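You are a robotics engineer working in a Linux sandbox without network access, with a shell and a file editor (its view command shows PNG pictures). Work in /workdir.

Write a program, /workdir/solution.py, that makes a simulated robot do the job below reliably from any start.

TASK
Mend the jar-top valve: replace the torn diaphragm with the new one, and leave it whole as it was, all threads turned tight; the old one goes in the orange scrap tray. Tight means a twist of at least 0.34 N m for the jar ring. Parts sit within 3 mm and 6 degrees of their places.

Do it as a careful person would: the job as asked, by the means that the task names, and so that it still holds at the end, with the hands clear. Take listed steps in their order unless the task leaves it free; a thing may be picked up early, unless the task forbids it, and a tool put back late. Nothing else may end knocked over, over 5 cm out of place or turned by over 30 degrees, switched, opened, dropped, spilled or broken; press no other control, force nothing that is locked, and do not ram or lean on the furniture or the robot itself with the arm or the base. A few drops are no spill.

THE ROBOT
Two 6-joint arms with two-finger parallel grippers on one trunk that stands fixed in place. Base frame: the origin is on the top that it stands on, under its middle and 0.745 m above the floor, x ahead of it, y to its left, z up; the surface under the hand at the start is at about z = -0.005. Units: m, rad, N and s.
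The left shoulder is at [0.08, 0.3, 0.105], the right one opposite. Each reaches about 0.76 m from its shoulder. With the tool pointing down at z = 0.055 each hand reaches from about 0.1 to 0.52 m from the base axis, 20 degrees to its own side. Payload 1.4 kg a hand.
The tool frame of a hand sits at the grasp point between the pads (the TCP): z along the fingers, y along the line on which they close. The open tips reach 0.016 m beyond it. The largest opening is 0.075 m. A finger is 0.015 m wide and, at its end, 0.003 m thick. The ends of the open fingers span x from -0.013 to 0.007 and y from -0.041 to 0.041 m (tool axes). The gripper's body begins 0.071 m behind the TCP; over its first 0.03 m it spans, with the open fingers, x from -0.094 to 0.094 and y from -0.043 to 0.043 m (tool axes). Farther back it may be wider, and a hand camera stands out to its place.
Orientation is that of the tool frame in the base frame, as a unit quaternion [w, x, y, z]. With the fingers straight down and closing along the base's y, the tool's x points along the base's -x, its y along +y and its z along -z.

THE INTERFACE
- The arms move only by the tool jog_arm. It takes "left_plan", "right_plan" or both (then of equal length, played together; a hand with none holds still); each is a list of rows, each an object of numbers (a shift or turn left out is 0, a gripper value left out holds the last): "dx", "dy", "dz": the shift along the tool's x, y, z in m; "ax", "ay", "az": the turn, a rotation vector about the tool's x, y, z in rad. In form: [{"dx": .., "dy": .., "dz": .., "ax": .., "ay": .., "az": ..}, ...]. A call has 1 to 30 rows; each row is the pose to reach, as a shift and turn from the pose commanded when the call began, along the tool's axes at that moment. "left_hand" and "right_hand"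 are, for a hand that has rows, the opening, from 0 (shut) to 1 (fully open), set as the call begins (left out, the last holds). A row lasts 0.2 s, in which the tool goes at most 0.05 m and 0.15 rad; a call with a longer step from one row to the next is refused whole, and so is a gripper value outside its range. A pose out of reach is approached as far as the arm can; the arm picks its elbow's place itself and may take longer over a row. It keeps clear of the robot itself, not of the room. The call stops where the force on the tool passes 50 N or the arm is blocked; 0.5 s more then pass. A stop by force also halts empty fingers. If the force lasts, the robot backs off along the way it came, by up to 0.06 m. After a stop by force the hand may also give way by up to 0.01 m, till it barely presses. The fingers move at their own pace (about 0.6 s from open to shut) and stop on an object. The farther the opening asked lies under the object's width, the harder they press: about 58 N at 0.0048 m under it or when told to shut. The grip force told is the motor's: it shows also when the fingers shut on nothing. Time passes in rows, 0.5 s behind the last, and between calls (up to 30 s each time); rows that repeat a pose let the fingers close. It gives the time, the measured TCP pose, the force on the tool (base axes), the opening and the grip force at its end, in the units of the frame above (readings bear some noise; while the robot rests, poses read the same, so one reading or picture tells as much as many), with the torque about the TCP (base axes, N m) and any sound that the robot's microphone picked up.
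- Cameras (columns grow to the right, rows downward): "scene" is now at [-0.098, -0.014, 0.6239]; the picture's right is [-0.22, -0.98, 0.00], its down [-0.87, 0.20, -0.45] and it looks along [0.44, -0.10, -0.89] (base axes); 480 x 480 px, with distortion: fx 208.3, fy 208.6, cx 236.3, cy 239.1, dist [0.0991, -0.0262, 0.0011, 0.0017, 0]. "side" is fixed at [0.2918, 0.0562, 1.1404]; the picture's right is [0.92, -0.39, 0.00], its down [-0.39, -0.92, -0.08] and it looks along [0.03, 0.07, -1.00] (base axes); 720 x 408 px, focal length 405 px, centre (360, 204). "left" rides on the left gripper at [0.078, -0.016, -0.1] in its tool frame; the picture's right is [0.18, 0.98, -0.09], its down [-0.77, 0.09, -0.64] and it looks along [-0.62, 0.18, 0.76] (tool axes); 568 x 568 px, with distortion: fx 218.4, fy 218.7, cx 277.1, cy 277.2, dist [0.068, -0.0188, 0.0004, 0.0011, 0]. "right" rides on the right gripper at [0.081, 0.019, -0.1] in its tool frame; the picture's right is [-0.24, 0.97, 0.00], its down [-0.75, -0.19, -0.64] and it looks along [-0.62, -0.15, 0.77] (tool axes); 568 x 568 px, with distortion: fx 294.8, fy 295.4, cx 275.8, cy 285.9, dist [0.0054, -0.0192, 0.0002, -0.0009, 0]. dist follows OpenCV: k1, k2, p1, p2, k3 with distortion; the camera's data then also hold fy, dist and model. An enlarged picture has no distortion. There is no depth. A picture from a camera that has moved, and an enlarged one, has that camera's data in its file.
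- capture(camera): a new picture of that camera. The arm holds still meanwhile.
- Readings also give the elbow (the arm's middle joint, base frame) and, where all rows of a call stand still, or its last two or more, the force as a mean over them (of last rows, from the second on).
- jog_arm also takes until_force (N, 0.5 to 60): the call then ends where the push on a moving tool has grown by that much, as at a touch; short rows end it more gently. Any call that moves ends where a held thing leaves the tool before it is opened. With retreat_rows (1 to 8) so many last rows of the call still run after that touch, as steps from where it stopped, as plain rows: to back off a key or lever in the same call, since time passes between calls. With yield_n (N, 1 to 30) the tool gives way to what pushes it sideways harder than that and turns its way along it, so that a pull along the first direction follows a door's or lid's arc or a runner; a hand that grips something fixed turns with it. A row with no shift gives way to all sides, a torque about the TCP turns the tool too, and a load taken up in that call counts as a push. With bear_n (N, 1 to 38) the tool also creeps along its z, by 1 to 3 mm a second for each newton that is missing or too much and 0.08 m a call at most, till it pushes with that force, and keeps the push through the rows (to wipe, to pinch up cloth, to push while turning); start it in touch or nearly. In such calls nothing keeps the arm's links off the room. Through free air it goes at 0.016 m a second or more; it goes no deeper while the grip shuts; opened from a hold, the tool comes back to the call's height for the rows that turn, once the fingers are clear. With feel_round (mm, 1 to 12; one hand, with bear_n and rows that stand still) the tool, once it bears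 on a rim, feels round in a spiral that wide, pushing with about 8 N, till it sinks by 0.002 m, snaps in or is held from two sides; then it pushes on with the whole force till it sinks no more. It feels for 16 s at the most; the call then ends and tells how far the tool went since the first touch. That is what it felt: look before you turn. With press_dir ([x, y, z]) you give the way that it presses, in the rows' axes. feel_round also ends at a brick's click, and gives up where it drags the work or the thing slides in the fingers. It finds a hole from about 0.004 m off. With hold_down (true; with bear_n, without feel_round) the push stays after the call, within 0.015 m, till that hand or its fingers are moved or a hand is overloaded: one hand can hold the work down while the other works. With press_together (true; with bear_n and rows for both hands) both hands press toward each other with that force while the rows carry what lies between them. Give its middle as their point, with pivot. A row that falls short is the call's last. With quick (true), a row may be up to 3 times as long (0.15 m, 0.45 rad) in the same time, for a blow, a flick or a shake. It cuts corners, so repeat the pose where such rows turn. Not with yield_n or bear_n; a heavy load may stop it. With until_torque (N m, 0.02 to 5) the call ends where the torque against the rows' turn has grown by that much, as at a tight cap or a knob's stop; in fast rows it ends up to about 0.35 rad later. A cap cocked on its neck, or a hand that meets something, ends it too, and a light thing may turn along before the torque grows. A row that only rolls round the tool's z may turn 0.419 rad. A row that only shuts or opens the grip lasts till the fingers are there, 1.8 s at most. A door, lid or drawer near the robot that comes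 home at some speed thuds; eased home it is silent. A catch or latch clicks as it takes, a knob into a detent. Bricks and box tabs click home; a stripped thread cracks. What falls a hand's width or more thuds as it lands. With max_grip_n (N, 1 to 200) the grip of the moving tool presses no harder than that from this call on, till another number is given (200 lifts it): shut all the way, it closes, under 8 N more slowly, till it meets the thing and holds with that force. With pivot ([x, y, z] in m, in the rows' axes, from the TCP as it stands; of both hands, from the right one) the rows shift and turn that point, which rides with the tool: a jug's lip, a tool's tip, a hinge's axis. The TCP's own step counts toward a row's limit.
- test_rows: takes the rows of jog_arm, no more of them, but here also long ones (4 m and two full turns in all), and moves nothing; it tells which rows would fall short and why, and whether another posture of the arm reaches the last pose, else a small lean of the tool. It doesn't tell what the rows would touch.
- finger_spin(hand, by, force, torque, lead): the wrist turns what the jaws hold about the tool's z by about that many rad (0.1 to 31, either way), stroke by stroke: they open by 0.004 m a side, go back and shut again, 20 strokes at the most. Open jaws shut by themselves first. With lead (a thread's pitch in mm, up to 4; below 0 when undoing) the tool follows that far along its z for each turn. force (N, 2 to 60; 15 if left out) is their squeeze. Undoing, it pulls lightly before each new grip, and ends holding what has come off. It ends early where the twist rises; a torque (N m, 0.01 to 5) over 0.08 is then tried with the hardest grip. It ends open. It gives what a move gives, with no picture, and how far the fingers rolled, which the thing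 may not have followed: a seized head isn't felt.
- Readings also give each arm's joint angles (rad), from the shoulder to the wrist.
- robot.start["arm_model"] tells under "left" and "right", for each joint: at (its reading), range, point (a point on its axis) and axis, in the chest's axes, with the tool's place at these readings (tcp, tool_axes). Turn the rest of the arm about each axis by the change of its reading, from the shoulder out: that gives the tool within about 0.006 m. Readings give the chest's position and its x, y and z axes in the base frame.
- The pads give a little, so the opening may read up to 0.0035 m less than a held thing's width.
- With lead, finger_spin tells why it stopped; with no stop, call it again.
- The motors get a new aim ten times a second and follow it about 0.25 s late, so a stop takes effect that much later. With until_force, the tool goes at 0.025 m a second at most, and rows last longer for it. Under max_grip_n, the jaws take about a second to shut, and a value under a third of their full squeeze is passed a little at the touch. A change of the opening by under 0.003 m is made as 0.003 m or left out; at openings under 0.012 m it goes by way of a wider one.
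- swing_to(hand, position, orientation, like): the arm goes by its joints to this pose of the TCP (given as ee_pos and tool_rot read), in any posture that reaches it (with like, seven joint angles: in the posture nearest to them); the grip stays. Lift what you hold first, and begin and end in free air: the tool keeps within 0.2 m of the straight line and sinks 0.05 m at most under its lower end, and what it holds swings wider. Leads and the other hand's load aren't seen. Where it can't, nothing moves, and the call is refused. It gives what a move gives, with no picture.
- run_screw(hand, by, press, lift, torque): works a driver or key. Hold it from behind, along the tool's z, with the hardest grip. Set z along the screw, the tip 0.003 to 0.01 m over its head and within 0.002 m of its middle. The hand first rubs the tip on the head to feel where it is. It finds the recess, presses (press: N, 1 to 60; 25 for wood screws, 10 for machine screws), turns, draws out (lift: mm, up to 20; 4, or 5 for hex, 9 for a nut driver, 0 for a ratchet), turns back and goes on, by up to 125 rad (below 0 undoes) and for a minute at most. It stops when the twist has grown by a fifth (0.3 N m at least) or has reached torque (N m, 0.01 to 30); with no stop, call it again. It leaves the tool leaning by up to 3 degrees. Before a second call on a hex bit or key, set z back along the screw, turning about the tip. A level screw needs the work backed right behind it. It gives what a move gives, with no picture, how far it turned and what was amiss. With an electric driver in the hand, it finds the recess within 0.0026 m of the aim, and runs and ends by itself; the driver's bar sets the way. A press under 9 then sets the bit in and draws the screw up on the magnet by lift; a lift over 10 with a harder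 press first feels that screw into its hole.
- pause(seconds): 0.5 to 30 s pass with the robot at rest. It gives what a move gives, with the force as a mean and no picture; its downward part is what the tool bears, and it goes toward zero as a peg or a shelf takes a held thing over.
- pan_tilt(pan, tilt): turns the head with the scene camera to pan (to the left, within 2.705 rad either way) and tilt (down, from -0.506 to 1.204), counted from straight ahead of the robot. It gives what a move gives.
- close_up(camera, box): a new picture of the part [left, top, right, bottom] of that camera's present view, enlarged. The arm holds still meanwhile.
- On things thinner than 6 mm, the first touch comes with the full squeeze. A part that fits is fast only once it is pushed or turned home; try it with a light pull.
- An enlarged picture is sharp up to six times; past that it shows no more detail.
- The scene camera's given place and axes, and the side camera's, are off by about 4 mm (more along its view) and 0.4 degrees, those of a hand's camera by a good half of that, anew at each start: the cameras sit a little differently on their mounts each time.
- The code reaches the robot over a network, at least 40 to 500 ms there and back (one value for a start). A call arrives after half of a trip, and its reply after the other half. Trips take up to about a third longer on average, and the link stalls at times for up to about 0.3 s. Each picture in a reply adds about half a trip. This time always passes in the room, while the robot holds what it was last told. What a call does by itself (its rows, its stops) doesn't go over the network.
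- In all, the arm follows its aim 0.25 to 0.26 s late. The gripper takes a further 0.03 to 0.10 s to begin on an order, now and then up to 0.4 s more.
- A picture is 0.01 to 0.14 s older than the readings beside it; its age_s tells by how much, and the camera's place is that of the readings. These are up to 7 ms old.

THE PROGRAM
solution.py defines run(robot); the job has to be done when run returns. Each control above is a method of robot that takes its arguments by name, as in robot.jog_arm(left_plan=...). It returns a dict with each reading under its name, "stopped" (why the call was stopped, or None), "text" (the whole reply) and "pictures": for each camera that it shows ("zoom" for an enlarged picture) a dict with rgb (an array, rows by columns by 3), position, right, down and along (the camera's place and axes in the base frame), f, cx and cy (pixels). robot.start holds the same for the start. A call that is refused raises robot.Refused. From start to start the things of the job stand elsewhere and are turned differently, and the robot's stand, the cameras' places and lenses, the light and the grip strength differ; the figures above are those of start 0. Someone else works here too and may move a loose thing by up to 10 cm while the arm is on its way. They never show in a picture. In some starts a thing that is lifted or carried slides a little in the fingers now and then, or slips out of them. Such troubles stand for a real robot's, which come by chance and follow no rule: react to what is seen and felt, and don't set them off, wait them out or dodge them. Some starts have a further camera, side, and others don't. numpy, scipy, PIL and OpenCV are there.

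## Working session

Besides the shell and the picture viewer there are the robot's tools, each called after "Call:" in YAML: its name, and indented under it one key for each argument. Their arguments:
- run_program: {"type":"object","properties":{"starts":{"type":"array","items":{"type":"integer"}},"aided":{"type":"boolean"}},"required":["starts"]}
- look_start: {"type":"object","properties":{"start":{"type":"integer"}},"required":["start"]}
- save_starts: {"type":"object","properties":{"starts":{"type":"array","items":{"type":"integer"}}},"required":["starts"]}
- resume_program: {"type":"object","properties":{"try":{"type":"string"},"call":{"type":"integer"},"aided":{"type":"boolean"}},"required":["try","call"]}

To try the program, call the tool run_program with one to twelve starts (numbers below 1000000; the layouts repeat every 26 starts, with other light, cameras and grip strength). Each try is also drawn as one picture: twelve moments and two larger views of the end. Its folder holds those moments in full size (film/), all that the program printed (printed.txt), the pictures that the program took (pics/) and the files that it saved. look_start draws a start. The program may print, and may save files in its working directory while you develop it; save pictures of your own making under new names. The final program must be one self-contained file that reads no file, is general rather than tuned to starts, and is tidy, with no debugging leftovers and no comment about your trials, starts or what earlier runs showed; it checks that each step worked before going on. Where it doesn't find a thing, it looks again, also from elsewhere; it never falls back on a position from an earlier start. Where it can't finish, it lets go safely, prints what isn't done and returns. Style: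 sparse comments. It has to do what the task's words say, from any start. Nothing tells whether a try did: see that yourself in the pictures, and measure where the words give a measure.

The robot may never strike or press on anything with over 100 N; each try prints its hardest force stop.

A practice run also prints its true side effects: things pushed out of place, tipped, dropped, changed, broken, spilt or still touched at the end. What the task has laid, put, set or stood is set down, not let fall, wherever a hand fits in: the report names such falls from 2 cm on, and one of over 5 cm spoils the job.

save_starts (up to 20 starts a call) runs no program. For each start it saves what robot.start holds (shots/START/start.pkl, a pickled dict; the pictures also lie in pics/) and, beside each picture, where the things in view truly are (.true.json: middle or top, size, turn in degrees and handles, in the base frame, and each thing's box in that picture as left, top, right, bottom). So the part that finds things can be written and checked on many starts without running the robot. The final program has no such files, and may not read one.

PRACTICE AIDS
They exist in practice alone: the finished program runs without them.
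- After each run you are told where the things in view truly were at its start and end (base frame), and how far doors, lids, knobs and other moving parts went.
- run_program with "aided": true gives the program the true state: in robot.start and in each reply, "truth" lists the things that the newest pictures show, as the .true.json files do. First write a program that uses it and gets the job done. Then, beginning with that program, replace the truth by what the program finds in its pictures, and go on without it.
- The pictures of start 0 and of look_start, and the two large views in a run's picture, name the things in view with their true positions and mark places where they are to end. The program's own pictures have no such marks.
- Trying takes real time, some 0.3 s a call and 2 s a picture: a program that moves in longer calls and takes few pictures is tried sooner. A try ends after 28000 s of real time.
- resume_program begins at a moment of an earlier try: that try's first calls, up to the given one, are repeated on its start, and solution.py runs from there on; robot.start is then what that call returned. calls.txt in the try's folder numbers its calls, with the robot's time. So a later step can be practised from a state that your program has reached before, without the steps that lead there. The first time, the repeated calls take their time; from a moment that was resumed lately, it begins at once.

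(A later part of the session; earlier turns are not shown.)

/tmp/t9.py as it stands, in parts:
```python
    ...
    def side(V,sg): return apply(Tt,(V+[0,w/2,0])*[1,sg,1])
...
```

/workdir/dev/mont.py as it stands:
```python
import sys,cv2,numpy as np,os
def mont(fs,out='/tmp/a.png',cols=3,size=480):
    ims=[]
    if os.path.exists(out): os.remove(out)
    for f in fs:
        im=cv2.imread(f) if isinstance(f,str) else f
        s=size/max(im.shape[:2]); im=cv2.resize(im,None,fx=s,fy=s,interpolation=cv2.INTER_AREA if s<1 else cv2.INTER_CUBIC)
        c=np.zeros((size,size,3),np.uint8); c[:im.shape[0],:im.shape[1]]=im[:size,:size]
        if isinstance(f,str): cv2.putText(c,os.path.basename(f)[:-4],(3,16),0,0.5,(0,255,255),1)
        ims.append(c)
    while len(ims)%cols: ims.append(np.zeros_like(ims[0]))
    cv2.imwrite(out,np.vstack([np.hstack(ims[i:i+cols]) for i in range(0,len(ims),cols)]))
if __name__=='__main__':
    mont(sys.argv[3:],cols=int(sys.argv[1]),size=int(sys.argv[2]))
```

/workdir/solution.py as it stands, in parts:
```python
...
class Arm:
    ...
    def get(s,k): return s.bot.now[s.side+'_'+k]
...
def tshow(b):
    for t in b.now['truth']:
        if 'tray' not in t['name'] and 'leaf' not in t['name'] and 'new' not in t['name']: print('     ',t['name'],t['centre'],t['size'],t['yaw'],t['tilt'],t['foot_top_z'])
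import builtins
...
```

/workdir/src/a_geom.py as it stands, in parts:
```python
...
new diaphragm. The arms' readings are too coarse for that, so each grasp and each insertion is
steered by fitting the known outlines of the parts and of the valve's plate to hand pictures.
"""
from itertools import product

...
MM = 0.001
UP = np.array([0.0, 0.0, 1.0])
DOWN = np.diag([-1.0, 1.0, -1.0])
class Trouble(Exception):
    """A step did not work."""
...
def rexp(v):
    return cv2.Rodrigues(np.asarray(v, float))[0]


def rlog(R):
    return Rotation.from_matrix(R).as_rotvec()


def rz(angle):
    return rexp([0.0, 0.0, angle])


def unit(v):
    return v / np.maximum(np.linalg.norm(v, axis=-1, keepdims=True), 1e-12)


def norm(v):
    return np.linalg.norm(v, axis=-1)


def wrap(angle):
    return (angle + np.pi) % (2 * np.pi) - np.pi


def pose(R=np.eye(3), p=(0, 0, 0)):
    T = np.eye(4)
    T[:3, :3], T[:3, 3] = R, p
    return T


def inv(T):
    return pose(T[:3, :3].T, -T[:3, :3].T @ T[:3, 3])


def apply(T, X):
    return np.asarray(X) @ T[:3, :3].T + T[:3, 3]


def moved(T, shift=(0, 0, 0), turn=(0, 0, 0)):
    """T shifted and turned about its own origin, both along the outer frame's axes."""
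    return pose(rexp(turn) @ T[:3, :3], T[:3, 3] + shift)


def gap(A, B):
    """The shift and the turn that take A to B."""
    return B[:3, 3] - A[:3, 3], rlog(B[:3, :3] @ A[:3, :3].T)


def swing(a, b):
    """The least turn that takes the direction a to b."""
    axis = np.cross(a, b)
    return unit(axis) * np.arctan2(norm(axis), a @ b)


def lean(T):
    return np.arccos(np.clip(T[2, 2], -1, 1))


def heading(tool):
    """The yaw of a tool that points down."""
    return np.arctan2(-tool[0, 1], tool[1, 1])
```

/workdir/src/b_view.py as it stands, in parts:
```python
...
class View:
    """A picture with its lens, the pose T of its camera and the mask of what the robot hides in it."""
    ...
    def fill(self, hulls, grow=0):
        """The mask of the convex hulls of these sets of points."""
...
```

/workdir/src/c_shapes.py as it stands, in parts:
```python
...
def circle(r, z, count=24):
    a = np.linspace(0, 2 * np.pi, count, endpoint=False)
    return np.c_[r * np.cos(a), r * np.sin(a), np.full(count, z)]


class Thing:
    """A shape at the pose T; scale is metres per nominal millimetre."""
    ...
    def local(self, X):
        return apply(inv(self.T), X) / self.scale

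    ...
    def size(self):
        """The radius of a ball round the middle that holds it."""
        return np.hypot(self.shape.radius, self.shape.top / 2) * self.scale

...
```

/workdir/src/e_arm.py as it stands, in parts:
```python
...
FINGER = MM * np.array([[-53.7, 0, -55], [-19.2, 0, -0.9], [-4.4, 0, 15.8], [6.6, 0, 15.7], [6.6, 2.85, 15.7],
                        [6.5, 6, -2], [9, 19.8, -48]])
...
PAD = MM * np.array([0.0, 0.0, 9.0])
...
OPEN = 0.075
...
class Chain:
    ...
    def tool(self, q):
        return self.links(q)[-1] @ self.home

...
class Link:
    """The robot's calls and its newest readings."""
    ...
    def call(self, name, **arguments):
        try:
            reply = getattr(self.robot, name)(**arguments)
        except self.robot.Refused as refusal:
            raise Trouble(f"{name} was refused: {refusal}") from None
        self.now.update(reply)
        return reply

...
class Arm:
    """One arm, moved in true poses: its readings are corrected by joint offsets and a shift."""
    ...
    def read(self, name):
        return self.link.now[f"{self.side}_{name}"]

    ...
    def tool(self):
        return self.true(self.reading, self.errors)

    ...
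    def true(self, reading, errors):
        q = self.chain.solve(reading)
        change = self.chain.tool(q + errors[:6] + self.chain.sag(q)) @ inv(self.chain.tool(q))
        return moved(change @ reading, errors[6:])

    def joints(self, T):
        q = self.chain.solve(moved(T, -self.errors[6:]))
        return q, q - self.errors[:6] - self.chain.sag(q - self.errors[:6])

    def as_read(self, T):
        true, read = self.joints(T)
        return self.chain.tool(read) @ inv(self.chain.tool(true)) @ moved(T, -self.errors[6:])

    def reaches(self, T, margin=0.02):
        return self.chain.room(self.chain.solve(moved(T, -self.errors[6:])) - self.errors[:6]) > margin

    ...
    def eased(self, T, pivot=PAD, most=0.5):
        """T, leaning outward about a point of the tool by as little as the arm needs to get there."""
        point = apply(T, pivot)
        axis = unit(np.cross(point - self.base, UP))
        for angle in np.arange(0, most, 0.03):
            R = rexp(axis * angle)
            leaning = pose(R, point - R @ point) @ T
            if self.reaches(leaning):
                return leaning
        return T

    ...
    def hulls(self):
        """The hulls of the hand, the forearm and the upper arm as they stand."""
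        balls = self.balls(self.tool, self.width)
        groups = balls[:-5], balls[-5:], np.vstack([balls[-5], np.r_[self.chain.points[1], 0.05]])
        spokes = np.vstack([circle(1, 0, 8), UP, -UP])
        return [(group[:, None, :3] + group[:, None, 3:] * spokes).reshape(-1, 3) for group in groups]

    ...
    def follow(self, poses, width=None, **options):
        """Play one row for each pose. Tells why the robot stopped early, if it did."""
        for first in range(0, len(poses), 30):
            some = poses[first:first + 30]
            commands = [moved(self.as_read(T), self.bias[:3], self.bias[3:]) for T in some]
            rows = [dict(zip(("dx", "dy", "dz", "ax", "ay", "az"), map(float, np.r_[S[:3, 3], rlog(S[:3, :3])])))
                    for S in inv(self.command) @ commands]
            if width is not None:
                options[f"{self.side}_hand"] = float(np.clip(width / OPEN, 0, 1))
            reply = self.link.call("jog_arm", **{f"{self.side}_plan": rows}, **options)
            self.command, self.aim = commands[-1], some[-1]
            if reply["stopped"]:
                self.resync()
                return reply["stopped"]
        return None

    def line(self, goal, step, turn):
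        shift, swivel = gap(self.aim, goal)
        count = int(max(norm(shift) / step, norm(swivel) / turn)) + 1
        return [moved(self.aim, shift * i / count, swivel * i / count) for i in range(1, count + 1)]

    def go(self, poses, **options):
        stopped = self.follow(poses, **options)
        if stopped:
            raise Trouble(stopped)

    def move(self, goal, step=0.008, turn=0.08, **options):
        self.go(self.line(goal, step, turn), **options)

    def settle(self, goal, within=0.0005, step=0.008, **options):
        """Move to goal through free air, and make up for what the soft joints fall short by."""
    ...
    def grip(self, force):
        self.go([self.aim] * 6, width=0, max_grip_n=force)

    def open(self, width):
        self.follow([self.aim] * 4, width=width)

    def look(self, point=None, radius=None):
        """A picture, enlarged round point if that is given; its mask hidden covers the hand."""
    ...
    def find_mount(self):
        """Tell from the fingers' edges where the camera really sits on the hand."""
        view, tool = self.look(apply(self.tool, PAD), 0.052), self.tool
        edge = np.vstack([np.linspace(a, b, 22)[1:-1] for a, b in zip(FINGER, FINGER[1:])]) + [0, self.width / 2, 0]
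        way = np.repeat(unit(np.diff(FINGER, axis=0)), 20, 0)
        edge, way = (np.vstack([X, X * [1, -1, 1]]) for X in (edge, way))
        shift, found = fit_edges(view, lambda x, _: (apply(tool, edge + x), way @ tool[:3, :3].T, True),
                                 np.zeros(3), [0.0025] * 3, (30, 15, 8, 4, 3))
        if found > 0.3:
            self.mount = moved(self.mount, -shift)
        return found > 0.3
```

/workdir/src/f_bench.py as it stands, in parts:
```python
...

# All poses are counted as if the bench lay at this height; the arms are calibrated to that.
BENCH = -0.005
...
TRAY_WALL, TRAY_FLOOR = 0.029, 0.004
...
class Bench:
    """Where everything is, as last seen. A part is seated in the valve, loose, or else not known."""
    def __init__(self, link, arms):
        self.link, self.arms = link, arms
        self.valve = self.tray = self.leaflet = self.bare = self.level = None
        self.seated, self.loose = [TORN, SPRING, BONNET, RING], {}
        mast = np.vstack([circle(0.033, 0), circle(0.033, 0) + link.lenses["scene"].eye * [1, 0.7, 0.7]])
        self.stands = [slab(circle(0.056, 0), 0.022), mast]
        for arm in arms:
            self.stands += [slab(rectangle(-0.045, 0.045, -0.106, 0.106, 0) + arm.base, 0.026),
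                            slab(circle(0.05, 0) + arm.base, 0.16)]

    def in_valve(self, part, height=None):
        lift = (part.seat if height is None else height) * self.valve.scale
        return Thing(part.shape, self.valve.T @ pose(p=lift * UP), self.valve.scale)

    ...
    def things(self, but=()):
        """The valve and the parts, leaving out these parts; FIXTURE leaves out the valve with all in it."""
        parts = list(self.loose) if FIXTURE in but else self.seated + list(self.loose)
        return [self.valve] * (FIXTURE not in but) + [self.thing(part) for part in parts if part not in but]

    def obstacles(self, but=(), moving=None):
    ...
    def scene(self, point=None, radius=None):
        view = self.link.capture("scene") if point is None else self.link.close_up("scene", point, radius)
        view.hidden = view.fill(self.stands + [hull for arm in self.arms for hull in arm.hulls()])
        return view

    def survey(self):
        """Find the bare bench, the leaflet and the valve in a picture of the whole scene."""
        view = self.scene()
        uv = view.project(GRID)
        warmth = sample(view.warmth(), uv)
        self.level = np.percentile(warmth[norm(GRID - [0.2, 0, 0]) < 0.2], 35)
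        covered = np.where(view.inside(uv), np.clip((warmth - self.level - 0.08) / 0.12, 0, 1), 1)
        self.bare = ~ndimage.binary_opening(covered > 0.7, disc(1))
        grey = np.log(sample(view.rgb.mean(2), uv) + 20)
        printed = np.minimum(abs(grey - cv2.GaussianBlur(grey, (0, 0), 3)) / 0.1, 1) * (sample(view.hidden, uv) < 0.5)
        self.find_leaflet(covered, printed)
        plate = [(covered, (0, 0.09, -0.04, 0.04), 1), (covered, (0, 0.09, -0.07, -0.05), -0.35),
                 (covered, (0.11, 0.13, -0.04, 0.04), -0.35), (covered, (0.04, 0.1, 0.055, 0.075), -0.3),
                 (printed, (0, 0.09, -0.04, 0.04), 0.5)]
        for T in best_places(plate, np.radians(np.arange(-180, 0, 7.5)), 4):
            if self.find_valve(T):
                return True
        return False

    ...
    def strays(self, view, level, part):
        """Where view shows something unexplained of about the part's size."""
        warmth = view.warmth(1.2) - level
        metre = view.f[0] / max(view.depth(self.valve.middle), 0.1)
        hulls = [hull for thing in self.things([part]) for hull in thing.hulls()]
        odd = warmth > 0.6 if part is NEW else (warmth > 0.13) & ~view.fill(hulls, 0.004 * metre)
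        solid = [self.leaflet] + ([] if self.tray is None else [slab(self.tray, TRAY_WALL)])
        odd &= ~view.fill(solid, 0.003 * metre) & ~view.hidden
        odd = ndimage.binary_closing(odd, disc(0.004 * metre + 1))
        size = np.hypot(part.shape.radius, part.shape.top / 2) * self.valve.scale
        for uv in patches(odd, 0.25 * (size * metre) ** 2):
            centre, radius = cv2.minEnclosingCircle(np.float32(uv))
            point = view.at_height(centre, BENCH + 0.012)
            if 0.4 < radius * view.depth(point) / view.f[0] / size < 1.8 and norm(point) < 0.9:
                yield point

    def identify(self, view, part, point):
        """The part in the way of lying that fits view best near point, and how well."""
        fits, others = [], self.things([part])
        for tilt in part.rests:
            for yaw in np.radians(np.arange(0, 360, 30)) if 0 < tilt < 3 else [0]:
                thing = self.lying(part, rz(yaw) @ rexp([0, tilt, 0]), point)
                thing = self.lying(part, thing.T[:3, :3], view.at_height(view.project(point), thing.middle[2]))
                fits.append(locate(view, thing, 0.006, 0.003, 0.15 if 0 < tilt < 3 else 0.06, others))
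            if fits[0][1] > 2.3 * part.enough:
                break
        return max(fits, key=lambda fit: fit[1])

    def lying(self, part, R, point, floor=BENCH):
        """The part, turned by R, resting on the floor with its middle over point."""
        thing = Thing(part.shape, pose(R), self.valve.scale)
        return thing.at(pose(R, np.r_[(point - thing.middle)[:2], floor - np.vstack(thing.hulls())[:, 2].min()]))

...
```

View /tmp/a.png

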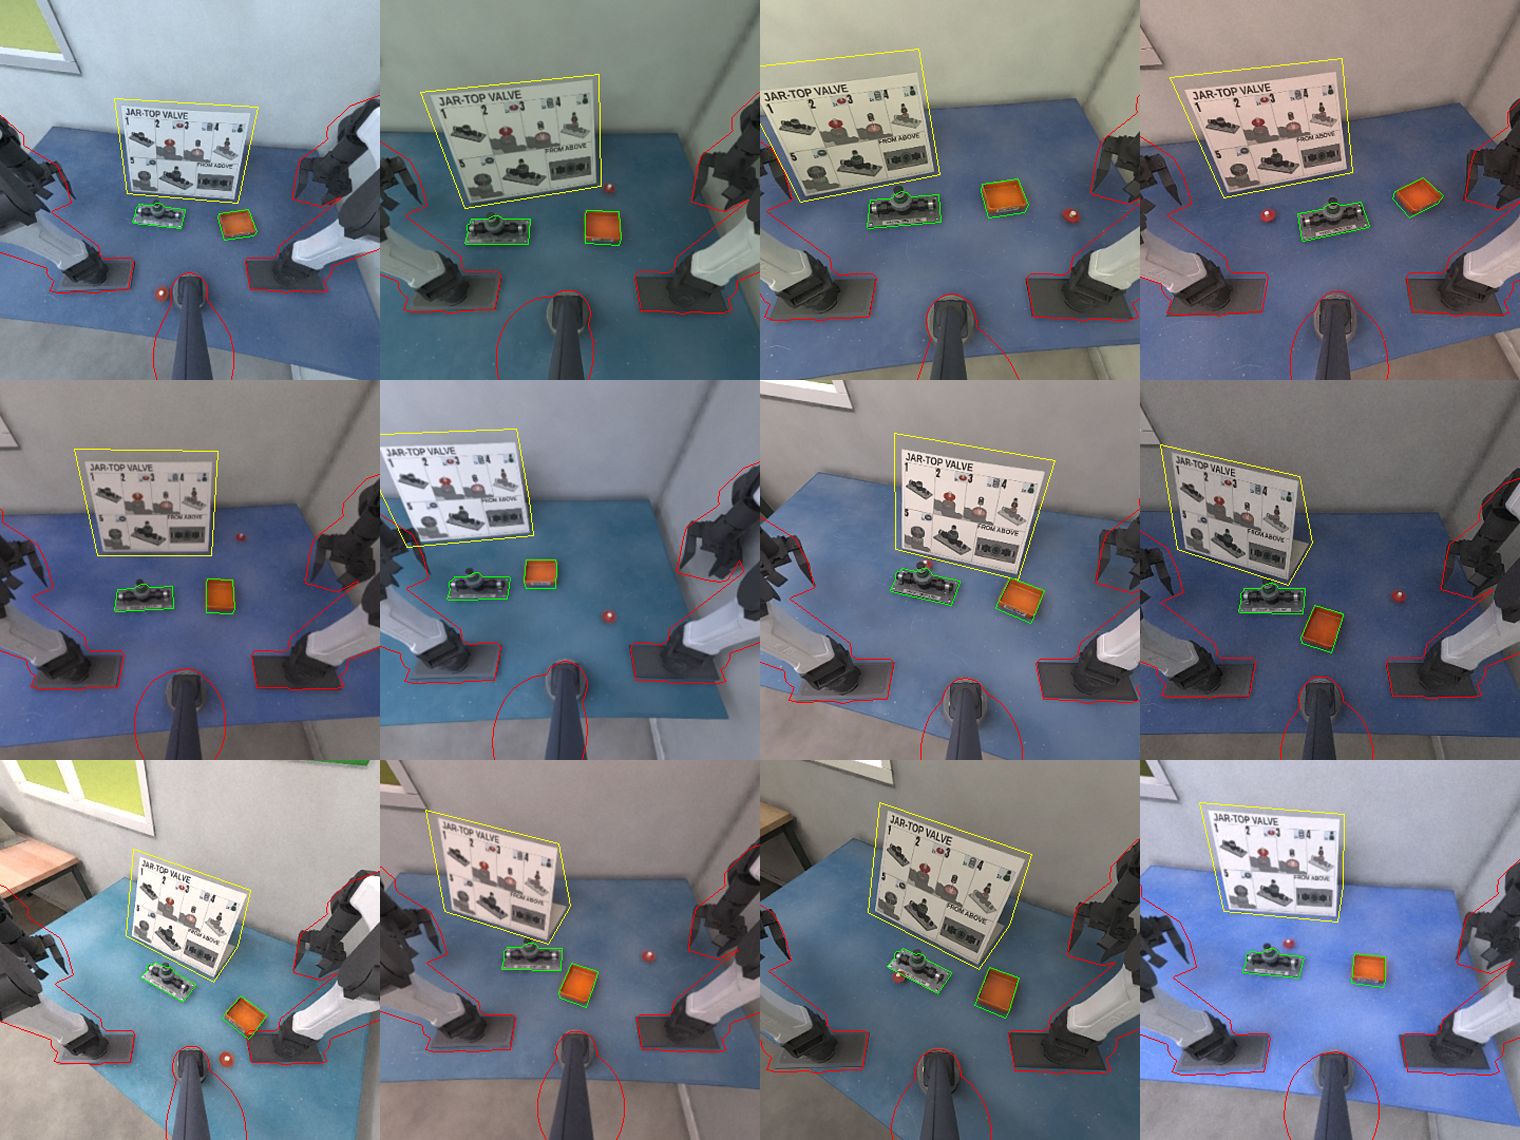

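```bash
cd /workdir; python3 - <<'E'
s=open('/workdir/src/f_bench.py').read()
s=s.replace('''circle(0.033, 0) + link.lenses["scene"].eye * [1, 0.7, 0.7]])''','''circle(0.03, 0.4) - [0.06, 0, 0]])''')
s=s.replace('''        odd = warmth > 0.6 if part is NEW else (warmth > 0.13) & ~view.fill(hulls, 0.004 * metre)
''','''        if part is NEW:
            odd = (warmth > 0.6) & (view.rgb[..., 0] + 12 > 1.4 * (view.rgb[..., 1] + 12))
        else:
            odd = (warmth > 0.13) & ~view.fill(hulls, 0.004 * metre) & ~view.hidden
''').replace("0.003 * metre) & ~view.hidden","0.003 * metre)")
open('/workdir/src/f_bench.py','w').write(s)
E
cat > src/g_plan.py <<'E'
# ---------------------------------------------------------------- choosing poses and ways

HEADINGS = np.radians(np.arange(0, 360, 15))


def pointing(point, R):
    """The tool's pose with these axes that has the middle of the pads at point."""
    return pose(R, point - R @ PAD)


class Planner:
    """Judges poses of one arm, opened to width, among obstacles. load is a thing in the tool's frame."""

    def __init__(self, bench, arm, width, but=(), load=None):
        self.arm, self.width, self.obstacles = arm, width, bench.obstacles(but, arm)
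        self.load = np.zeros((0, 3)) if load is None else np.vstack(load.hulls())[::2]

    def room(self, T):
        """How far hand and load keep from the obstacles, and from the bench."""
        balls = np.vstack([self.arm.balls(T, self.width), np.c_[apply(T, self.load), np.zeros(len(self.load))]])
        return self.obstacles.room(balls), (balls[:, 2] - balls[:, 3]).min() - BENCH

    def cost(self, T):
        """Low for an easy posture with room round it, infinite where the hand cannot come down to T."""
        above = moved(T, 0.012 * UP)
        if not (self.arm.reaches(T, 0.03) and self.arm.reaches(above, 0.03)):
            return np.inf
        room, height = self.room(T)
        room = min(room, self.room(moved(T, 0.04 * UP))[0])
        if room < 0 or height < 0:
            return np.inf
        q = self.arm.joints(above)[1]
        return 0.3 * q[5] ** 2 + 60 * max(0.03 - room, 0) + 6 * max(0.2 - self.arm.chain.room(q), 0)

    def ranked(self, poses, extra=lambda T: 0):
        costs = [(self.cost(T) + extra(T), T) for T in poses]
        return sorted((pair for pair in costs if np.isfinite(pair[0])), key=lambda pair: pair[0])

    def polar(self, T):
        azimuth = self.arm.azimuth(T[:3, 3])
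        return np.r_[norm((T[:3, 3] - self.arm.base)[:2]), azimuth, rlog(rz(-azimuth) @ T[:3, :3] @ DOWN)]

    def unpolar(self, c, z):
        return pose(rz(c[1]) @ rexp(c[2:]) @ DOWN, self.arm.base + rz(c[1]) @ [c[0], 0, z])

    def lowest(self, c, floor, margin):
        """The lowest height at which the hand can pass with these polar coordinates."""
        z = floor - self.room(self.unpolar(c, 0))[1]
        while z < 0.24:
            T = self.arm.eased(self.unpolar(c, z))
            room = self.room(T)[0]
            if room > margin:
                return z if self.arm.reaches(T, 0) else np.inf
            z += max(margin - room, 0.008)
        return np.inf

    def route(self, goal, floor):
        """Poses from the arm's aim to goal that keep floor above the bench and rise over what is in the way."""
        start = self.arm.aim
        a, b = self.polar(start), self.polar(goal)
        detours = [np.r_[radius, p[1], q[2:]] for radius in (a[0], b[0], 0.165) for p in (a, b) for q in (a, b)]
        for margin, via in product((0.008, 0.0, -0.008), [(a + b) / 2] + detours):
            legs = [np.linspace(p, q, int(norm((q - p) * [60, 22, 8, 8, 8])) + 2) for p, q in ((a, via), (via, b))]
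            way = np.vstack([legs[0][:-1], legs[1]])
            heights = []
            for c in way:
                heights.append(self.lowest(c, floor, margin))
                if heights[-1] == np.inf:
                    break
            else:
                heights[0], heights[-1] = max(heights[0], start[2, 3]), max(heights[-1], goal[2, 3])
                apart = abs(np.subtract.outer(*[np.arange(len(way))] * 2))
                heights = (heights - 0.015 * np.maximum(apart - 2, 0)).max(1)
                corners = [start] + [self.unpolar(c, z) for c, z in zip(way, heights)] + [goal]
                poses = []
                for i, (A, B) in enumerate(zip(corners, corners[1:])):
                    poses += between(A, B, 0.02, 0.13) + [B] * 2 * (i in (0, len(way) - 1))
                return [self.arm.eased(T) for T in poses]
        raise Trouble(f"there is no free way for the {self.arm.side} arm")


E
python3 - <<'E'
s=open('/workdir/src/e_arm.py').read()
s=s.replace('''    def line(self, goal, step, turn):
        shift, swivel = gap(self.aim, goal)
        count = int(max(norm(shift) / step, norm(swivel) / turn)) + 1
        return [moved(self.aim, shift * i / count, swivel * i / count) for i in range(1, count + 1)]

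''','').replace("self.line(goal, step, turn)","between(self.aim, goal, step, turn)")
s=s.replace('''        for first in range(0, len(poses), 30):''','''        poses = [T for A, B in zip([self.aim] + poses, poses) for T in between(A, B, 0.035, 0.135)]
        for first in range(0, len(poses), 30):''')
open('/workdir/src/e_arm.py','w').write(s)
s=open('/workdir/src/a_geom.py').read()
s=s.replace('''def swing(''','''def between(A, B, step, turn):
    """Poses from after A up to B, no farther apart than step and turn."""
    shift, swivel = gap(A, B)
    count = int(max(norm(shift) / step, norm(swivel) / turn)) + 1
    return [moved(A, shift * i / count, swivel * i / count) for i in range(1, count + 1)]


def about(point, turn):
    """The motion that turns about an axis through point."""
    R = rexp(turn)
    return pose(R, point - R @ point)


def swing(''')
open('/workdir/src/a_geom.py','w').write(s)
s=open('/workdir/src/e_arm.py').read()
s=s.replace('''            R = rexp(axis * angle)
            leaning = pose(R, point - R @ point) @ T
''','''            leaning = about(point, axis * angle) @ T
''')
open('/workdir/src/e_arm.py','w').write(s)
E
cat > src/h_job.py <<'E'
# ---------------------------------------------------------------- the job

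ASIDE, TRAY, VALVE = "out of the valve", "into the scrap tray", "into the valve"
STEPS = [(RING, ASIDE), (BONNET, ASIDE), (SPRING, ASIDE), (TORN, TRAY),
         (NEW, VALVE), (SPRING, VALVE), (BONNET, VALVE), (RING, VALVE)]
PITCH = 3.0


class Job:
    def __init__(self, robot):
        self.link = Link(robot)
        self.arms = [Arm(self.link, side) for side in ("left", "right")]
        self.bench = Bench(self.link, self.arms)
        self.arm = None
        self.load = None

    # ------------------------------------------------------------ getting ready

    def prepare(self):
        for arm in self.arms:
            high = arm.eased(moved(arm.aim, 0.025 * UP))
            arm.go(between(arm.aim, high, 0.02, 0.1) + [high] + between(high, self.parking(arm), 0.03, 0.1), width=OPEN)
        self.link.call("pan_tilt", pan=0.0, tilt=1.0)
        if not self.bench.survey():
            raise Trouble("the valve is not to be seen")
        self.arms.sort(key=lambda arm: norm(arm.base - self.bench.valve.middle))
        self.find_tray()
        self.find(NEW)

    def parking(self, arm, azimuth=0.4):
        R = rz(azimuth * np.sign(arm.base[1]))
        return arm.eased(pose(R @ DOWN, arm.base + R @ [0.19, 0, 0.15]))

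    def park(self, arm, azimuth=0.4):
        goal = self.parking(arm, azimuth)
        if norm(gap(arm.aim, goal)[0]) > 0.03:
            arm.go(Planner(self.bench, arm, arm.width).route(goal, 0.08))

    def use(self, arm):
        if self.arm not in (arm, None):
            self.park(self.arm)
        self.arm = arm
        if not arm.calibrated:
            self.calibrate()

    def travel(self, goal, width=None, but=()):
        planner = Planner(self.bench, self.arm, max(width or 0, self.arm.width), but, self.load)
        self.arm.go(planner.route(goal, 0.06 if self.load is None else 0.026), width=width)

    def calibrate(self):
        """Find the arm's errors from pictures of the valve; the first arm also finds the valve's size."""
        arm, bench = self.arm, self.bench
        if not arm.find_mount():
            raise Trouble(f"the {arm.side} camera does not show its fingers")
        planner, valve, sights = Planner(bench, arm, OPEN), bench.valve, []
        free_size = 0.0 if any(other.calibrated for other in self.arms) else 0.012
        spread = np.array([0.015, 0.012, 0.012, 0.045, 0.04, 0.04, 0.02, 0.02, 0.02, free_size])

        def misfit(x):
            misses = [gap(valve.T, arm.true(reading, (x * spread)[:9]) @ arm.mount
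                          @ pose(seen[:3, :3], seen[:3, 3] * (1 + x[9] * free_size))) for reading, seen in sights]
            return np.r_[(np.array(misses) / [[0.0006], [0.003]]).ravel(), x]

        x = np.zeros(10)
        for roll, least in ((0, 0.0), (0.9, 0.0), (-0.9, 0.0), (0, 0.4), (0.3, 0.7)):
            poses = [pose(R, valve.middle - R[:, 2] * distance) for slant in np.arange(least, 1.1, 0.1)
                     for R in [rz(arm.azimuth(valve.middle)) @ rexp([0, -slant, 0]) @ rz(roll) @ DOWN]
                     for distance in (0.125, 0.15 + 0.1 * slant)]
            goal = next((T for T in poses if arm.reaches(T) and planner.room(T)[0] > 0.02), None)
            if goal is None:
                continue
            self.travel(goal, OPEN)
            view = arm.look()
            doubt = (0.003, 0.003, 0.01) if sights else (0.012, 0.008, 0.05)
            seen, found = locate(view, valve, *doubt, bench.things()[1:], spin=doubt[2])
            if found > 0.35:
                sights.append((arm.reading, inv(view.T) @ seen.T))
                x = least_squares(misfit, x).x
                arm.correct((x * spread)[:9])
        if len(sights) < 2:
            raise Trouble(f"the {arm.side} camera does not find the valve")
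        bench.valve = Thing(FIXTURE, valve.T, valve.scale * (1 + x[9] * free_size))
        for thing in bench.loose.values():
            thing.scale = bench.valve.scale
        arm.calibrated = True

    # ------------------------------------------------------------ looking

    def scenes(self):
        """Pictures of the whole bench, with the arms out of the way in one place after another."""
        for azimuth in (0.4, 1.0, -0.5):
            for arm in self.arms:
                self.park(arm, azimuth)
            yield self.bench.scene()

    def find_tray(self):
        if not any(self.bench.find_tray(view, self.bench.level) for view in self.scenes()):
            raise Trouble("the scrap tray is not to be seen")

    def find(self, part):
        bench = self.bench
        for whole in self.scenes():
            for point in bench.strays(whole, bench.level, part):
                thing, found = bench.identify(bench.scene(point, 0.06), part, point)
                if found > part.enough:
                    bench.loose[part] = thing
                    return
        raise Trouble(f"the {part.name} is not to be seen")

    @property
    def held(self):
        return self.load.at(self.arm.tool @ self.load.T)

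    def see_valve(self):
        others = self.bench.things()[1:] + ([] if self.load is None else [self.held])
        valve, found = locate(self.arm.look(), self.bench.valve, 0.0015, 0.0015, 0.005, others, spin=0.005)
        if found < 0.3:
            raise Trouble("the valve's plate is not where it should be")
        self.bench.valve = valve

    def see_load(self, part, doubt=0.002):
        held = self.held
        view = self.arm.look(held.middle, held.size + 0.008)
        held, found = locate(view, held, doubt, doubt, 40 * doubt, self.bench.things())
        if found < part.enough:
            raise Trouble(f"the {part.name} is not seen in the fingers")
        self.load = held.at(inv(self.arm.tool) @ held.T)

    def see_loose(self, part, doubt):
        """Look for a loose part where it should be, and forget its place if it is not there."""
        thing = self.bench.loose.pop(part)
        view = self.arm.look(thing.middle, thing.size + 3 * doubt + 0.004)
        thing, found = locate(view, thing, doubt, min(doubt, 0.002), 0.06, self.bench.things())
        if found < part.enough:
            raise Trouble(f"the {part.name} is not where it was")
        self.bench.loose[part] = thing

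    def see_seated(self, part, height=None):
        """Where a part in the valve really is, in the valve's millimetres, and its tilt."""
        thing = self.bench.in_valve(part, height)
        view = self.arm.look(thing.middle, thing.size + 0.008)
        thing, found = locate(view, thing, 0.001, 0.003, 0.04, self.bench.things([part]))
        if found < part.enough:
            raise Trouble(f"the {part.name} is not seen in the valve")
        return self.bench.valve.local(thing.point(0)), lean(inv(self.bench.valve.T) @ thing.T)

    # ------------------------------------------------------------ planning

    def opening(self, part):
        return min(part.width * self.bench.valve.scale + (0.02 if part in (RING, BONNET) else 0.013), OPEN)

    def grasps(self, part, pitch):
        """Tool poses that close across the part's axis, leaning by pitch about the line on which they close."""
        thing = self.bench.thing(part)
        axis = thing.T[:3, 2]
        for angle in HEADINGS + np.arctan2(axis[1], axis[0]):
            across = rz(angle)[:, 1]
            if abs(across @ axis) < 0.2:
                R = rexp(swing(across, unit(across - axis * (across @ axis)))) @ rz(angle) @ DOWN @ rexp([0, pitch, 0])
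                T = pointing(thing.point(part.grip), R)
                yield moved(T, UP * max(BENCH + 0.002 - apply(T, FINGER[2:4])[:, 2].min(), 0))

    def settings(self, arm, part, load, tool, place, tilt=0.0):
        """Ranked tool poses that put the load, now held at tool, into the valve or down on the point place."""
        R = (tool @ load.T)[:3, :3]
        upright = swing(R[:, 2], UP)
        R = rexp(upright - unit(upright) * tilt) @ R
        if place is VALVE:
            goal = self.bench.in_valve(part)
        else:
            goal = self.bench.lying(part, R, place, place[2])
        poses = [about(goal.middle, angle * UP) @ goal.T @ inv(load.T) for angle in HEADINGS]
        planner = Planner(self.bench, arm, self.opening(part), [part] + [FIXTURE] * (place is VALVE))
        as_it_was = place is VALVE and part in (BONNET, SPRING)
        return planner.ranked(poses, lambda T: as_it_was * 5 * norm(gap(T, poses[0])[1]))

    def places(self, part, goal):
        if goal is VALVE:
            return [VALVE]
        if goal is TRAY:
            return [self.bench.tray.mean(0) + TRAY_FLOOR * UP]
        valve, main = self.bench.valve.middle, self.arms[0]
        spots = self.bench.spots(part, lambda X: norm(X - valve) + 0.3 * abs(norm(X - main.base) - 0.28))
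        return list(islice(spots, 12))

    def plan(self, part, goal):
        """The arm, its grasp and the place for the part's next move; failing the goal, a place between the arms."""
        thing = self.bench.thing(part)
        halfway = self.bench.spots(part, lambda X: sum(abs(norm(X - arm.base) - 0.33) for arm in self.arms))
        for places in (self.places(part, goal), list(islice(halfway, 8))):
            for pitch, arm in product((0, -0.2, 0.2, -0.4, 0.4, -0.6, 0.6, -0.78, 0.78), self.arms):
                planner = Planner(self.bench, arm, self.opening(part), [part] + [FIXTURE] * (part in self.bench.seated))
                for (_, grasp), place in product(planner.ranked(self.grasps(part, pitch))[:2], places):
                    if self.settings(arm, part, thing.at(inv(grasp) @ thing.T), grasp, place):
                        return arm, grasp, place
        raise Trouble(f"no arm can move the {part.name} from where it lies")

    # ------------------------------------------------------------ handling

    def bring(self, part, goal):
        for attempt in range(4):
            if self.bench.thing(part) is None:
                self.find(part)
            if self.arrived(part, goal):
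                return
            arm, grasp, place = self.plan(part, goal)
            self.use(arm)
            self.pick(part, grasp)
            if place is VALVE:
                self.insert(part)
            else:
                self.set_down(part, place)
        raise Trouble("too many tries")

    def arrived(self, part, goal):
        if part in self.bench.seated or goal is VALVE:
            return part in self.bench.seated and goal is VALVE
        middle = self.bench.loose[part].middle
        if goal is TRAY:
            return cv2.pointPolygonTest(np.float32(self.bench.tray[:, :2] / MM), tuple(middle[:2] / MM), True) > 22
        return norm((middle - self.bench.valve.middle)[:2]) > 0.045

    def pick(self, part, grasp):
        arm, bench = self.arm, self.bench
        seated, thing = part in bench.seated, bench.thing(part)
        offset = grasp[:3, 3] - thing.point(part.grip)

        def over(height):
            return arm.eased(pose(grasp[:3, :3], bench.thing(part).point(part.grip) + offset + height * UP))

        above = np.vstack(thing.hulls())[:, 2].max() - thing.point(part.grip)[2] + 0.022
        self.travel(over(above), self.opening(part))
        if seated:
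            self.see_valve()
            self.see_seated(part)
        else:
            self.see_loose(part, 0.008)
        arm.settle(over(above - 0.01), 0.001)
        arm.settle(over(0), 0.001)
        if seated:
            self.see_valve()
        else:
            self.see_loose(part, 0.002)
        arm.settle(over(0))
        if part is RING and seated:
            self.unscrew()
        else:
            arm.grip(part.force)
            thing = bench.thing(part)
            self.load = thing.at(inv(arm.tool) @ thing.T)
            self.load.T[1, 3] -= self.load.point(part.grip)[1]
        if seated:
            bench.seated.remove(part)
        bench.loose.pop(part, None)
        self.check_grip(part)
        rise = (part.clear + 8 - bench.valve.local(self.held.point(0))[2]) * MM if seated else 0.016
        self.rise(rise)
        self.check_grip(part)
        self.see_load(part)

    def check_grip(self, part):
        if not -0.0045 < self.arm.width - part.width * self.bench.valve.scale < 0.003:
            raise Trouble(f"the fingers do not hold the {part.name}")

    def rise(self, height):
        pivot = PAD if self.load is None else self.load.middle
        poses = between(self.arm.aim, moved(self.arm.aim, height * UP), 0.006, 0.1)
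        self.arm.go([self.arm.eased(T, pivot) for T in poses])

    def release(self, part):
        self.arm.open(self.opening(part))
        self.load = None

    def set_down(self, part, place):
        arm, bench = self.arm, self.bench
        goal = self.settings(arm, part, self.load, arm.tool, place)[0][1]
        self.travel(moved(goal, 0.012 * UP))
        self.check_grip(part)
        self.see_load(part)
        R = self.held.T[:3, :3]
        goal = bench.lying(part, rexp(swing(R[:, 2], UP)) @ R, place, place[2]).T @ inv(self.load.T)
        arm.settle(moved(goal, 0.007 * UP), 0.001)
        arm.move(moved(goal, -0.004 * UP), 0.003)
        bench.loose[part] = bench.lying(part, (goal @ self.load.T)[:3, :3], self.held.middle, place[2])
        arm.move(goal)
        self.release(part)
        self.rise(0.03)
        self.see_loose(part, 0.003)

    def holding_at(self, part, height, R):
        """The tool's pose that holds the load on the valve's axis at this height, with axes as near R as may be."""
        seat = self.bench.in_valve(part, height).T
        R = R @ self.load.T[:3, :3]
        T = pose(rexp(swing(R[:, 2], seat[:3, 2])) @ R, seat[:3, 3]) @ inv(self.load.T)
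        return self.arm.eased(T, self.load.middle)

    def align(self, part, height, R, within):
        for _ in range(4):
            self.arm.settle(self.holding_at(part, height, R), within * 0.7, 0.005)
            self.see_valve()
            self.see_load(part, 0.001)
            shift, turn = gap(self.arm.tool, self.holding_at(part, height, R))
            if norm(shift[:2]) < within and norm(turn) < 0.025:
                return

    def insert(self, part):
        arm, bench = self.arm, self.bench
        R = self.settings(arm, part, self.load, arm.tool, VALVE)[0][1][:3, :3]
        self.travel(self.holding_at(part, part.clear + 12, R))
        self.check_grip(part)
        rest = part.seat + (6 if part is RING else 0)
        for _ in range(3):
            self.align(part, part.clear + 8, R, 0.0015)
            self.align(part, part.gate + 3, R, 0.0005)
            arm.move(self.holding_at(part, rest - 4, R), 0.002)
            self.see_valve()
            self.see_load(part, 0.001)
            if bench.valve.local(self.held.point(0))[2] < rest + 2:
                break
        else:
            raise Trouble(f"the {part.name} does not go home")
        if part is RING:
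            self.screw_on()
        else:
            arm.move(self.holding_at(part, rest, R))
            self.release(part)
        bench.seated.append(part)
        self.rise(0.03)
        self.see_valve()
        self.see_seated(part)

    # ------------------------------------------------------------ the thread

    def stroke_ends(self):
        """How far the hand on the ring may turn from where it is: clockwise (below zero) and the other way."""
        planner = Planner(self.bench, self.arm, OPEN, [FIXTURE])
        ends = []
        for way in (-1, 1):
            angle = 0.0
            while abs(angle) < 1.6 and np.isfinite(planner.cost(self.screwed(self.arm.aim, angle + way * 0.1))):
                angle += way * 0.1
            ends.append(angle)
        middle = np.clip(0, ends[0] + 0.9, ends[1] - 0.9)
        return max(ends[0], middle - 0.9), min(ends[1], middle + 0.9)

    def screwed(self, T, angle, rise=0.0):
        return moved(about(self.bench.valve.middle, angle * self.bench.valve.T[:3, 2]) @ T, rise * UP)

    def unscrew(self):
        """Turn the ring off stroke by stroke, pulling lightly, till it comes up with the hand."""
        arm, bench = self.arm, self.bench
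        first, last = self.stroke_ends()
        lead = PITCH * bench.valve.scale / (2 * np.pi)
        ring = bench.in_valve(RING)
        start, load = arm.aim, ring.at(inv(arm.aim) @ ring.T)
        rise = np.clip(self.see_seated(RING, RING.seat + 1)[0][2] - RING.seat, 0, 6) * MM
        for _ in range(int(16 / (last - first)) + 2):
            now = rlog(arm.aim[:3, :3] @ start[:3, :3].T)[2]
            arm.go([self.screwed(start, a, rise) for a in np.linspace(now, first, 14)])
            arm.settle(self.screwed(start, first, rise), 0.001)
            arm.grip(RING.force)
            self.check_grip(RING)
            low = arm.tool[2, 3]
            arm.go([self.screwed(start, a, rise + 0.005 + (a - first) * lead) for a in np.linspace(first, last, 18)])
            rise += (last - first) * lead
            arm.move(self.screwed(start, last, rise + 0.012))
            if arm.tool[2, 3] - low > 0.006:
                self.load = load
                return
            arm.move(self.screwed(start, last, rise + 0.002))
            arm.open(OPEN)
        raise Trouble("the jar ring does not come off")

    def screw_on(self):
        raise Trouble("not written")


def run(robot):
    job = Job(robot)
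    steps = list(STEPS)
    try:
        job.prepare()
        while steps:
            job.bring(*steps[0])
            steps.pop(0)
    except Trouble as trouble:
        print(f"Stopped: {trouble}. Not done:", "; ".join(f"{part.name} {goal}" for part, goal in steps))
E
python3 - <<'E'
s=open('/workdir/src/e_arm.py').read()
s=s.replace('''    def joints(self, T):''','''    def correct(self, errors):
        self.aim, self.errors = self.true(self.as_read(self.aim), errors), errors

    def joints(self, T):''')
open('/workdir/src/e_arm.py','w').write(s)
s=open('/workdir/src/a_geom.py').read()
s=s.replace('import product','import islice, product')
open('/workdir/src/a_geom.py','w').write(s)
E
cat > dev/wrap.py <<'E'


# ======== development logging ========
import builtins, pickle, traceback, time, copy
_out = open('out.txt', 'w'); _calls = []; _fits = []; _state = {}
np.set_printoptions(precision=1, suppress=True, linewidth=200)
def log(*a): builtins.print(f'[{len(_calls)}]', *a, file=_out, flush=True)
def print(*a): log('PRINT', *a); builtins.print(*a)
_call = Link.call
def _logged_call(self, name, **kw):
    r = _call(self, name, **kw)
    _calls.append((name, {k: v for k, v in kw.items() if 'plan' not in k}, {k: v for k, v in r.items() if k not in ('pictures',)}))
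    if r.get('stopped') or r.get('heard') or 'out of reach' in r['text']: log('!!', name, r.get('stopped'), r.get('heard'), 'REACH' if 'out of reach' in r['text'] else '')
    for p in r['pictures'].values(): p['call'] = len(_calls); p['truth'] = r.get('truth')
    return r
Link.call = _logged_call
_vinit = View.__init__
def _view_init(self, p): _vinit(self, p); self.call = p.get('call', 0); self.truth = p.get('truth')
View.__init__ = _view_init
_NAMES = {id(FIXTURE): 'fix', id(DIAPHRAGM): 'dia', id(RING.shape): 'ring', id(BONNET.shape): 'bonnet', id(SPRING.shape): 'spring'}
def _pk(t): return (_NAMES[id(t.shape)], t.T.copy(), t.scale)
_locate = locate
def locate(view, thing, a, b, c, others=(), **kw):
    t0 = time.time(); r = _locate(view, thing, a, b, c, others, **kw); who = traceback.extract_stack()[-2].name
    _fits.append((who, view.call, view.T.copy(), np.packbits(view.hidden), _pk(thing), (a, b, c), [_pk(t) for t in others], kw, _pk(r[0]), r[1]))
    if who not in ('identify', 'find_valve'):
        job = _state['job']; v = job.bench.valve; n = _NAMES[id(thing.shape)]; extra = ''
        if n != 'fix':
            extra = f' rel {(r[0].middle - v.T[:3, 3]) / MM} low {v.local(r[0].point(0))} lean {np.degrees(lean(r[0].T)):.1f}'
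            ts = [t for t in view.truth or [] if n in t['name'].replace('spring', 'spring' if n == 'spring' else '')]
            if ts and 'origin' in _state:
                es = [(r[0].middle - v.T[:3, 3] - (np.array(t['centre']) - _state['origin'])) / MM for t in ts]; i = np.argmin(norm(np.array(es)))
                extra += f' ERR {es[i]} tilt {ts[i].get("tilt")}'
        log(f'  fit#{len(_fits) - 1} {who} {n} q={r[1]:.2f} d {(r[0].middle - thing.middle) / MM} dt {np.degrees(norm(swing(thing.T[:3, 2], r[0].T[:3, 2]))):.1f}{extra}')
    return r
def _trace(cls, name, after=None):
    f = getattr(cls, name)
    def g(self, *a, **k):
        if cls is Job: _state['job'] = self
        if not after: log('>', name, *[getattr(x, 'name', getattr(x, 'side', x if isinstance(x, str) else np.array(x) / MM if np.shape(x) == (3,) else '')) for x in a])
        t0 = time.process_time()
        try: r = f(self, *a, **k)
        except Trouble as e:
            if not getattr(e, 'told', 0): log('TROUBLE in', name, e); e.told = 1
            raise
        if after: log('<', name, after(self, r, *a), f'({time.process_time() - t0:.1f}s)' if time.process_time() - t0 > 1 else '')
        return r
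    setattr(cls, name, g)
for _n in 'prepare bring pick set_down insert unscrew screw_on find find_tray use park recover'.split():
    if hasattr(Job, _n): _trace(Job, _n)
def _armstate(s, r=None, *a):
    d, w = gap(s.aim, s.tool)
    return f'{s.side[0]} at {s.tool[:3, 3] / MM} h {np.degrees(heading(s.tool)):.0f} lean {180 - np.degrees(lean(s.tool)):.0f} err {d / MM} {np.degrees(w)} F {np.array(s.read("force"))} Mz {s.read("moment")[2]} w {s.width / MM:.1f}'
_trace(Arm, 'follow', _armstate)
_trace(Job, 'calibrate', lambda s, r: f'{np.degrees(s.arm.errors[:6])} {s.arm.errors[6:] / MM} scale {s.bench.valve.scale / MM:.4f} true {_state.get("scale")}')
_trace(Job, 'plan', lambda s, r, *a: f'{r[0].side} h {np.degrees(heading(r[1])):.0f} lean {180 - np.degrees(lean(r[1])):.0f} {r[2] if isinstance(r[2], str) else r[2] / MM} {r[3:]}')
_trace(Bench, 'identify', lambda s, r, v, part, p: f'{part.name} {r[0].middle / MM} lean {np.degrees(lean(r[0].T)):.0f} q={r[1]:.2f}')
_run = run
def run(robot):
    t = {t['name']: t for t in robot.start.get('truth') or []}
    if 'leaflet' in t and 'valve bonnet' in t:
        z = t['leaflet']['foot_top_z'][0]; _state['origin'] = np.r_[t['valve bonnet']['centre'][:2], z]; _state['scale'] = round((t['valve bonnet']['foot_top_z'][1] - z) / .1107, 4)
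    try: _run(robot)
    except Exception: log('CRASH', traceback.format_exc()); raise
    finally: log('END time', _calls[-1][2].get('time_s'), 'cpu', round(time.process_time())); pickle.dump((_calls, _fits), open('log.pkl', 'wb'))
E
cat > dev/build.sh <<'E'
#!/bin/bash
cd /workdir; if [ "$1" = final ]; then cat src/*.py > solution.py; else cat src/*.py dev/wrap.py "$@" > solution.py; fi
python3 -m py_compile solution.py && python3 -m pyflakes solution.py 2>/dev/null | head; wc -l solution.py
E
chmod +x dev/build.sh; dev/build.sh
```

```text
1466 solution.py
```

Call:
run_program:
  starts: [1]
  aided: true

```text
start 1: the program ran to its end; ended at 12 s after 9 calls; force stops 0; side effects: none; picture: runs/011_start1/film.png
truly, at the start (base frame, m): new diaphragm middle [0.0, 0.089, 0.002], turned 96.0 degrees; valve bonnet middle [0.28, 0.121, 0.07], turned -98.0 degrees; jar ring middle [0.28, 0.121, 0.049], turned 61.0 degrees; orange scrap tray top [0.241, -0.178, -0.006], turned -81.0 degrees; scrap tray middle [0.241, -0.178, 0.005], turned -81.0 degrees; leaflet middle [0.485, 0.024, 0.13], turned -96.0 degrees
truly, at the end (base frame, m): new diaphragm middle [0.0, 0.089, 0.002], turned 96.0 degrees; valve bonnet middle [0.28, 0.121, 0.07], turned -98.0 degrees; jar ring middle [0.28, 0.121, 0.049], turned 61.0 degrees; orange scrap tray top [0.241, -0.178, -0.006], turned -81.0 degrees; scrap tray middle [0.241, -0.178, 0.005], turned -81.0 degrees; leaflet middle [0.485, 0.024, 0.13], turned -96.0 degrees
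Stopped: the left camera does not show its fingers. Not done: jar ring out of the valve; bonnet out of the valve; spring out of the valve; torn diaphragm into the scrap tray; new diaphragm into the valve; spring into the valve; bonnet into the valve; jar ring into the valve
```

```bash
cd /workdir; wc -l src/*; cat runs/011_start1/out.txt; ls runs/011_start1/pics/*.png; python3 dev/mont.py 3 400 $(ls runs/011_start1/pics/*.png | tail -3)
```

```text
  102 src/a_geom.py
  133 src/b_view.py
  178 src/c_shapes.py
   65 src/d_locate.py
  255 src/e_arm.py
  200 src/f_bench.py
   81 src/g_plan.py
  387 src/h_job.py
 1401 total
[0] > prepare
[1] < follow l at [237.3 373.4 152.7] h 23 lean 0 err [ 2.3 -0.6  2.7] [-0.2  0.2 -0.1] F [3.4 0.5 0.3] Mz 0.09 w 75.0 
[2] < follow r at [ 238.8 -373.3  153.9] h -23 lean 0 err [3.8 0.5 3.9] [-0.2  0.  -0.1] F [ 2.7 -0.1  0.2] Mz -0.06 w 75.0 
[5] > find_tray
[5] > park left 
[5] > park right 
[6] > find new diaphragm
[6] > park left 
[6] > park right 
[8] < identify new diaphragm [ 1.3 85.   5.6] lean 1 q=0.70 
[8] > bring jar ring out of the valve
[8] < plan left h -45 lean 0 [186. 116.  -5.] () 
[8] > use left
[9] TROUBLE in calibrate the left camera does not show its fingers
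[9] PRINT Stopped: the left camera does not show its fingers. Not done: jar ring out of the valve; bonnet out of the valve; spring out of the valve; torn diaphragm into the scrap tray; new diaphragm into the valve; spring into the valve; bonnet into the valve; jar ring into the valve
[9] END time None cpu 2
runs/011_start1/pics/000_left.png
runs/011_start1/pics/000_right.png
runs/011_start1/pics/000_scene.png
runs/011_start1/pics/000_side.png
runs/011_start1/pics/005_scene.png
runs/011_start1/pics/006_zoom.png
runs/011_start1/pics/007_scene.png
runs/011_start1/pics/008_scene.png
runs/011_start1/pics/009_zoom.png
runs/011_start1/pics/010_zoom.png
```

View /tmp/a.png

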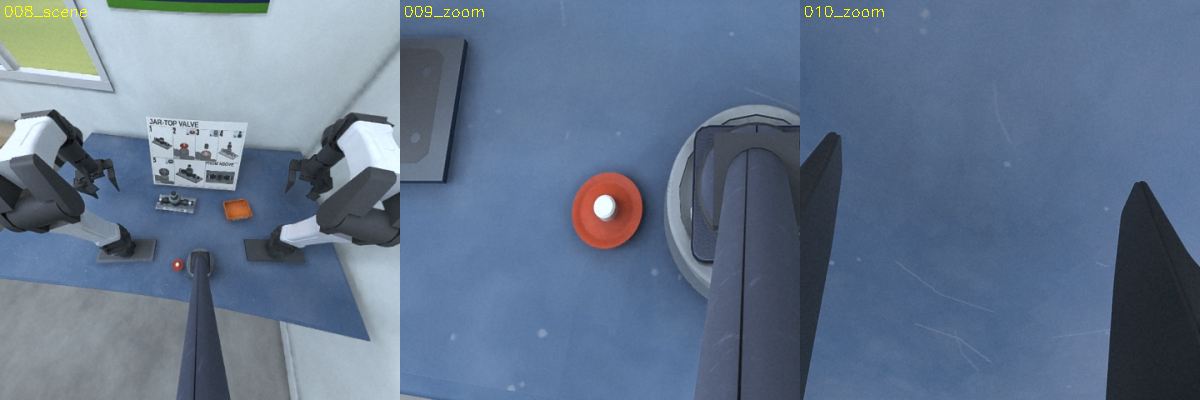

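```bash
cd /workdir; python3 - <<'E'
s=open('/workdir/src/e_arm.py').read()
s=s.replace('''0.052), self.tool
''','''0.056), self.tool
        view.hidden[:] = False
''')
open('/workdir/src/e_arm.py','w').write(s)
E
sed -i 's/ use park recover/ use recover/' dev/wrap.py; dev/build.sh
```

```text
1467 solution.py
```

Call:
run_program:
  starts: [1]
  aided: true

```text
start 1: the program ran to its end; ended at 328 s after 172 calls; force stops 0; side effects: none; picture: runs/012_start1/film.png
truly, at the start (base frame, m): new diaphragm middle [0.0, 0.089, 0.002], turned 96.0 degrees; valve bonnet middle [0.28, 0.121, 0.07], turned -98.0 degrees; jar ring middle [0.28, 0.121, 0.049], turned 61.0 degrees; orange scrap tray top [0.241, -0.178, -0.006], turned -81.0 degrees; scrap tray middle [0.241, -0.178, 0.005], turned -81.0 degrees; leaflet middle [0.485, 0.024, 0.13], turned -96.0 degrees
truly, at the end (base frame, m): new diaphragm middle [0.0, 0.089, 0.002], turned 96.0 degrees; valve spring middle [0.217, 0.191, 0.0], turned -114.0 degrees; valve bonnet middle [0.186, 0.034, 0.017], turned -68.0 degrees; jar ring middle [0.187, 0.121, 0.0], turned -92.0 degrees; torn diaphragm middle [0.245, -0.172, 0.006], turned -22.0 degrees; orange scrap tray top [0.241, -0.178, -0.006], turned -81.0 degrees; scrap tray middle [0.241, -0.178, 0.005], turned -81.0 degrees
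Stopped: the fingers do not hold the new diaphragm. Not done: new diaphragm into the valve; spring into the valve; bonnet into the valve; jar ring into the valve
```

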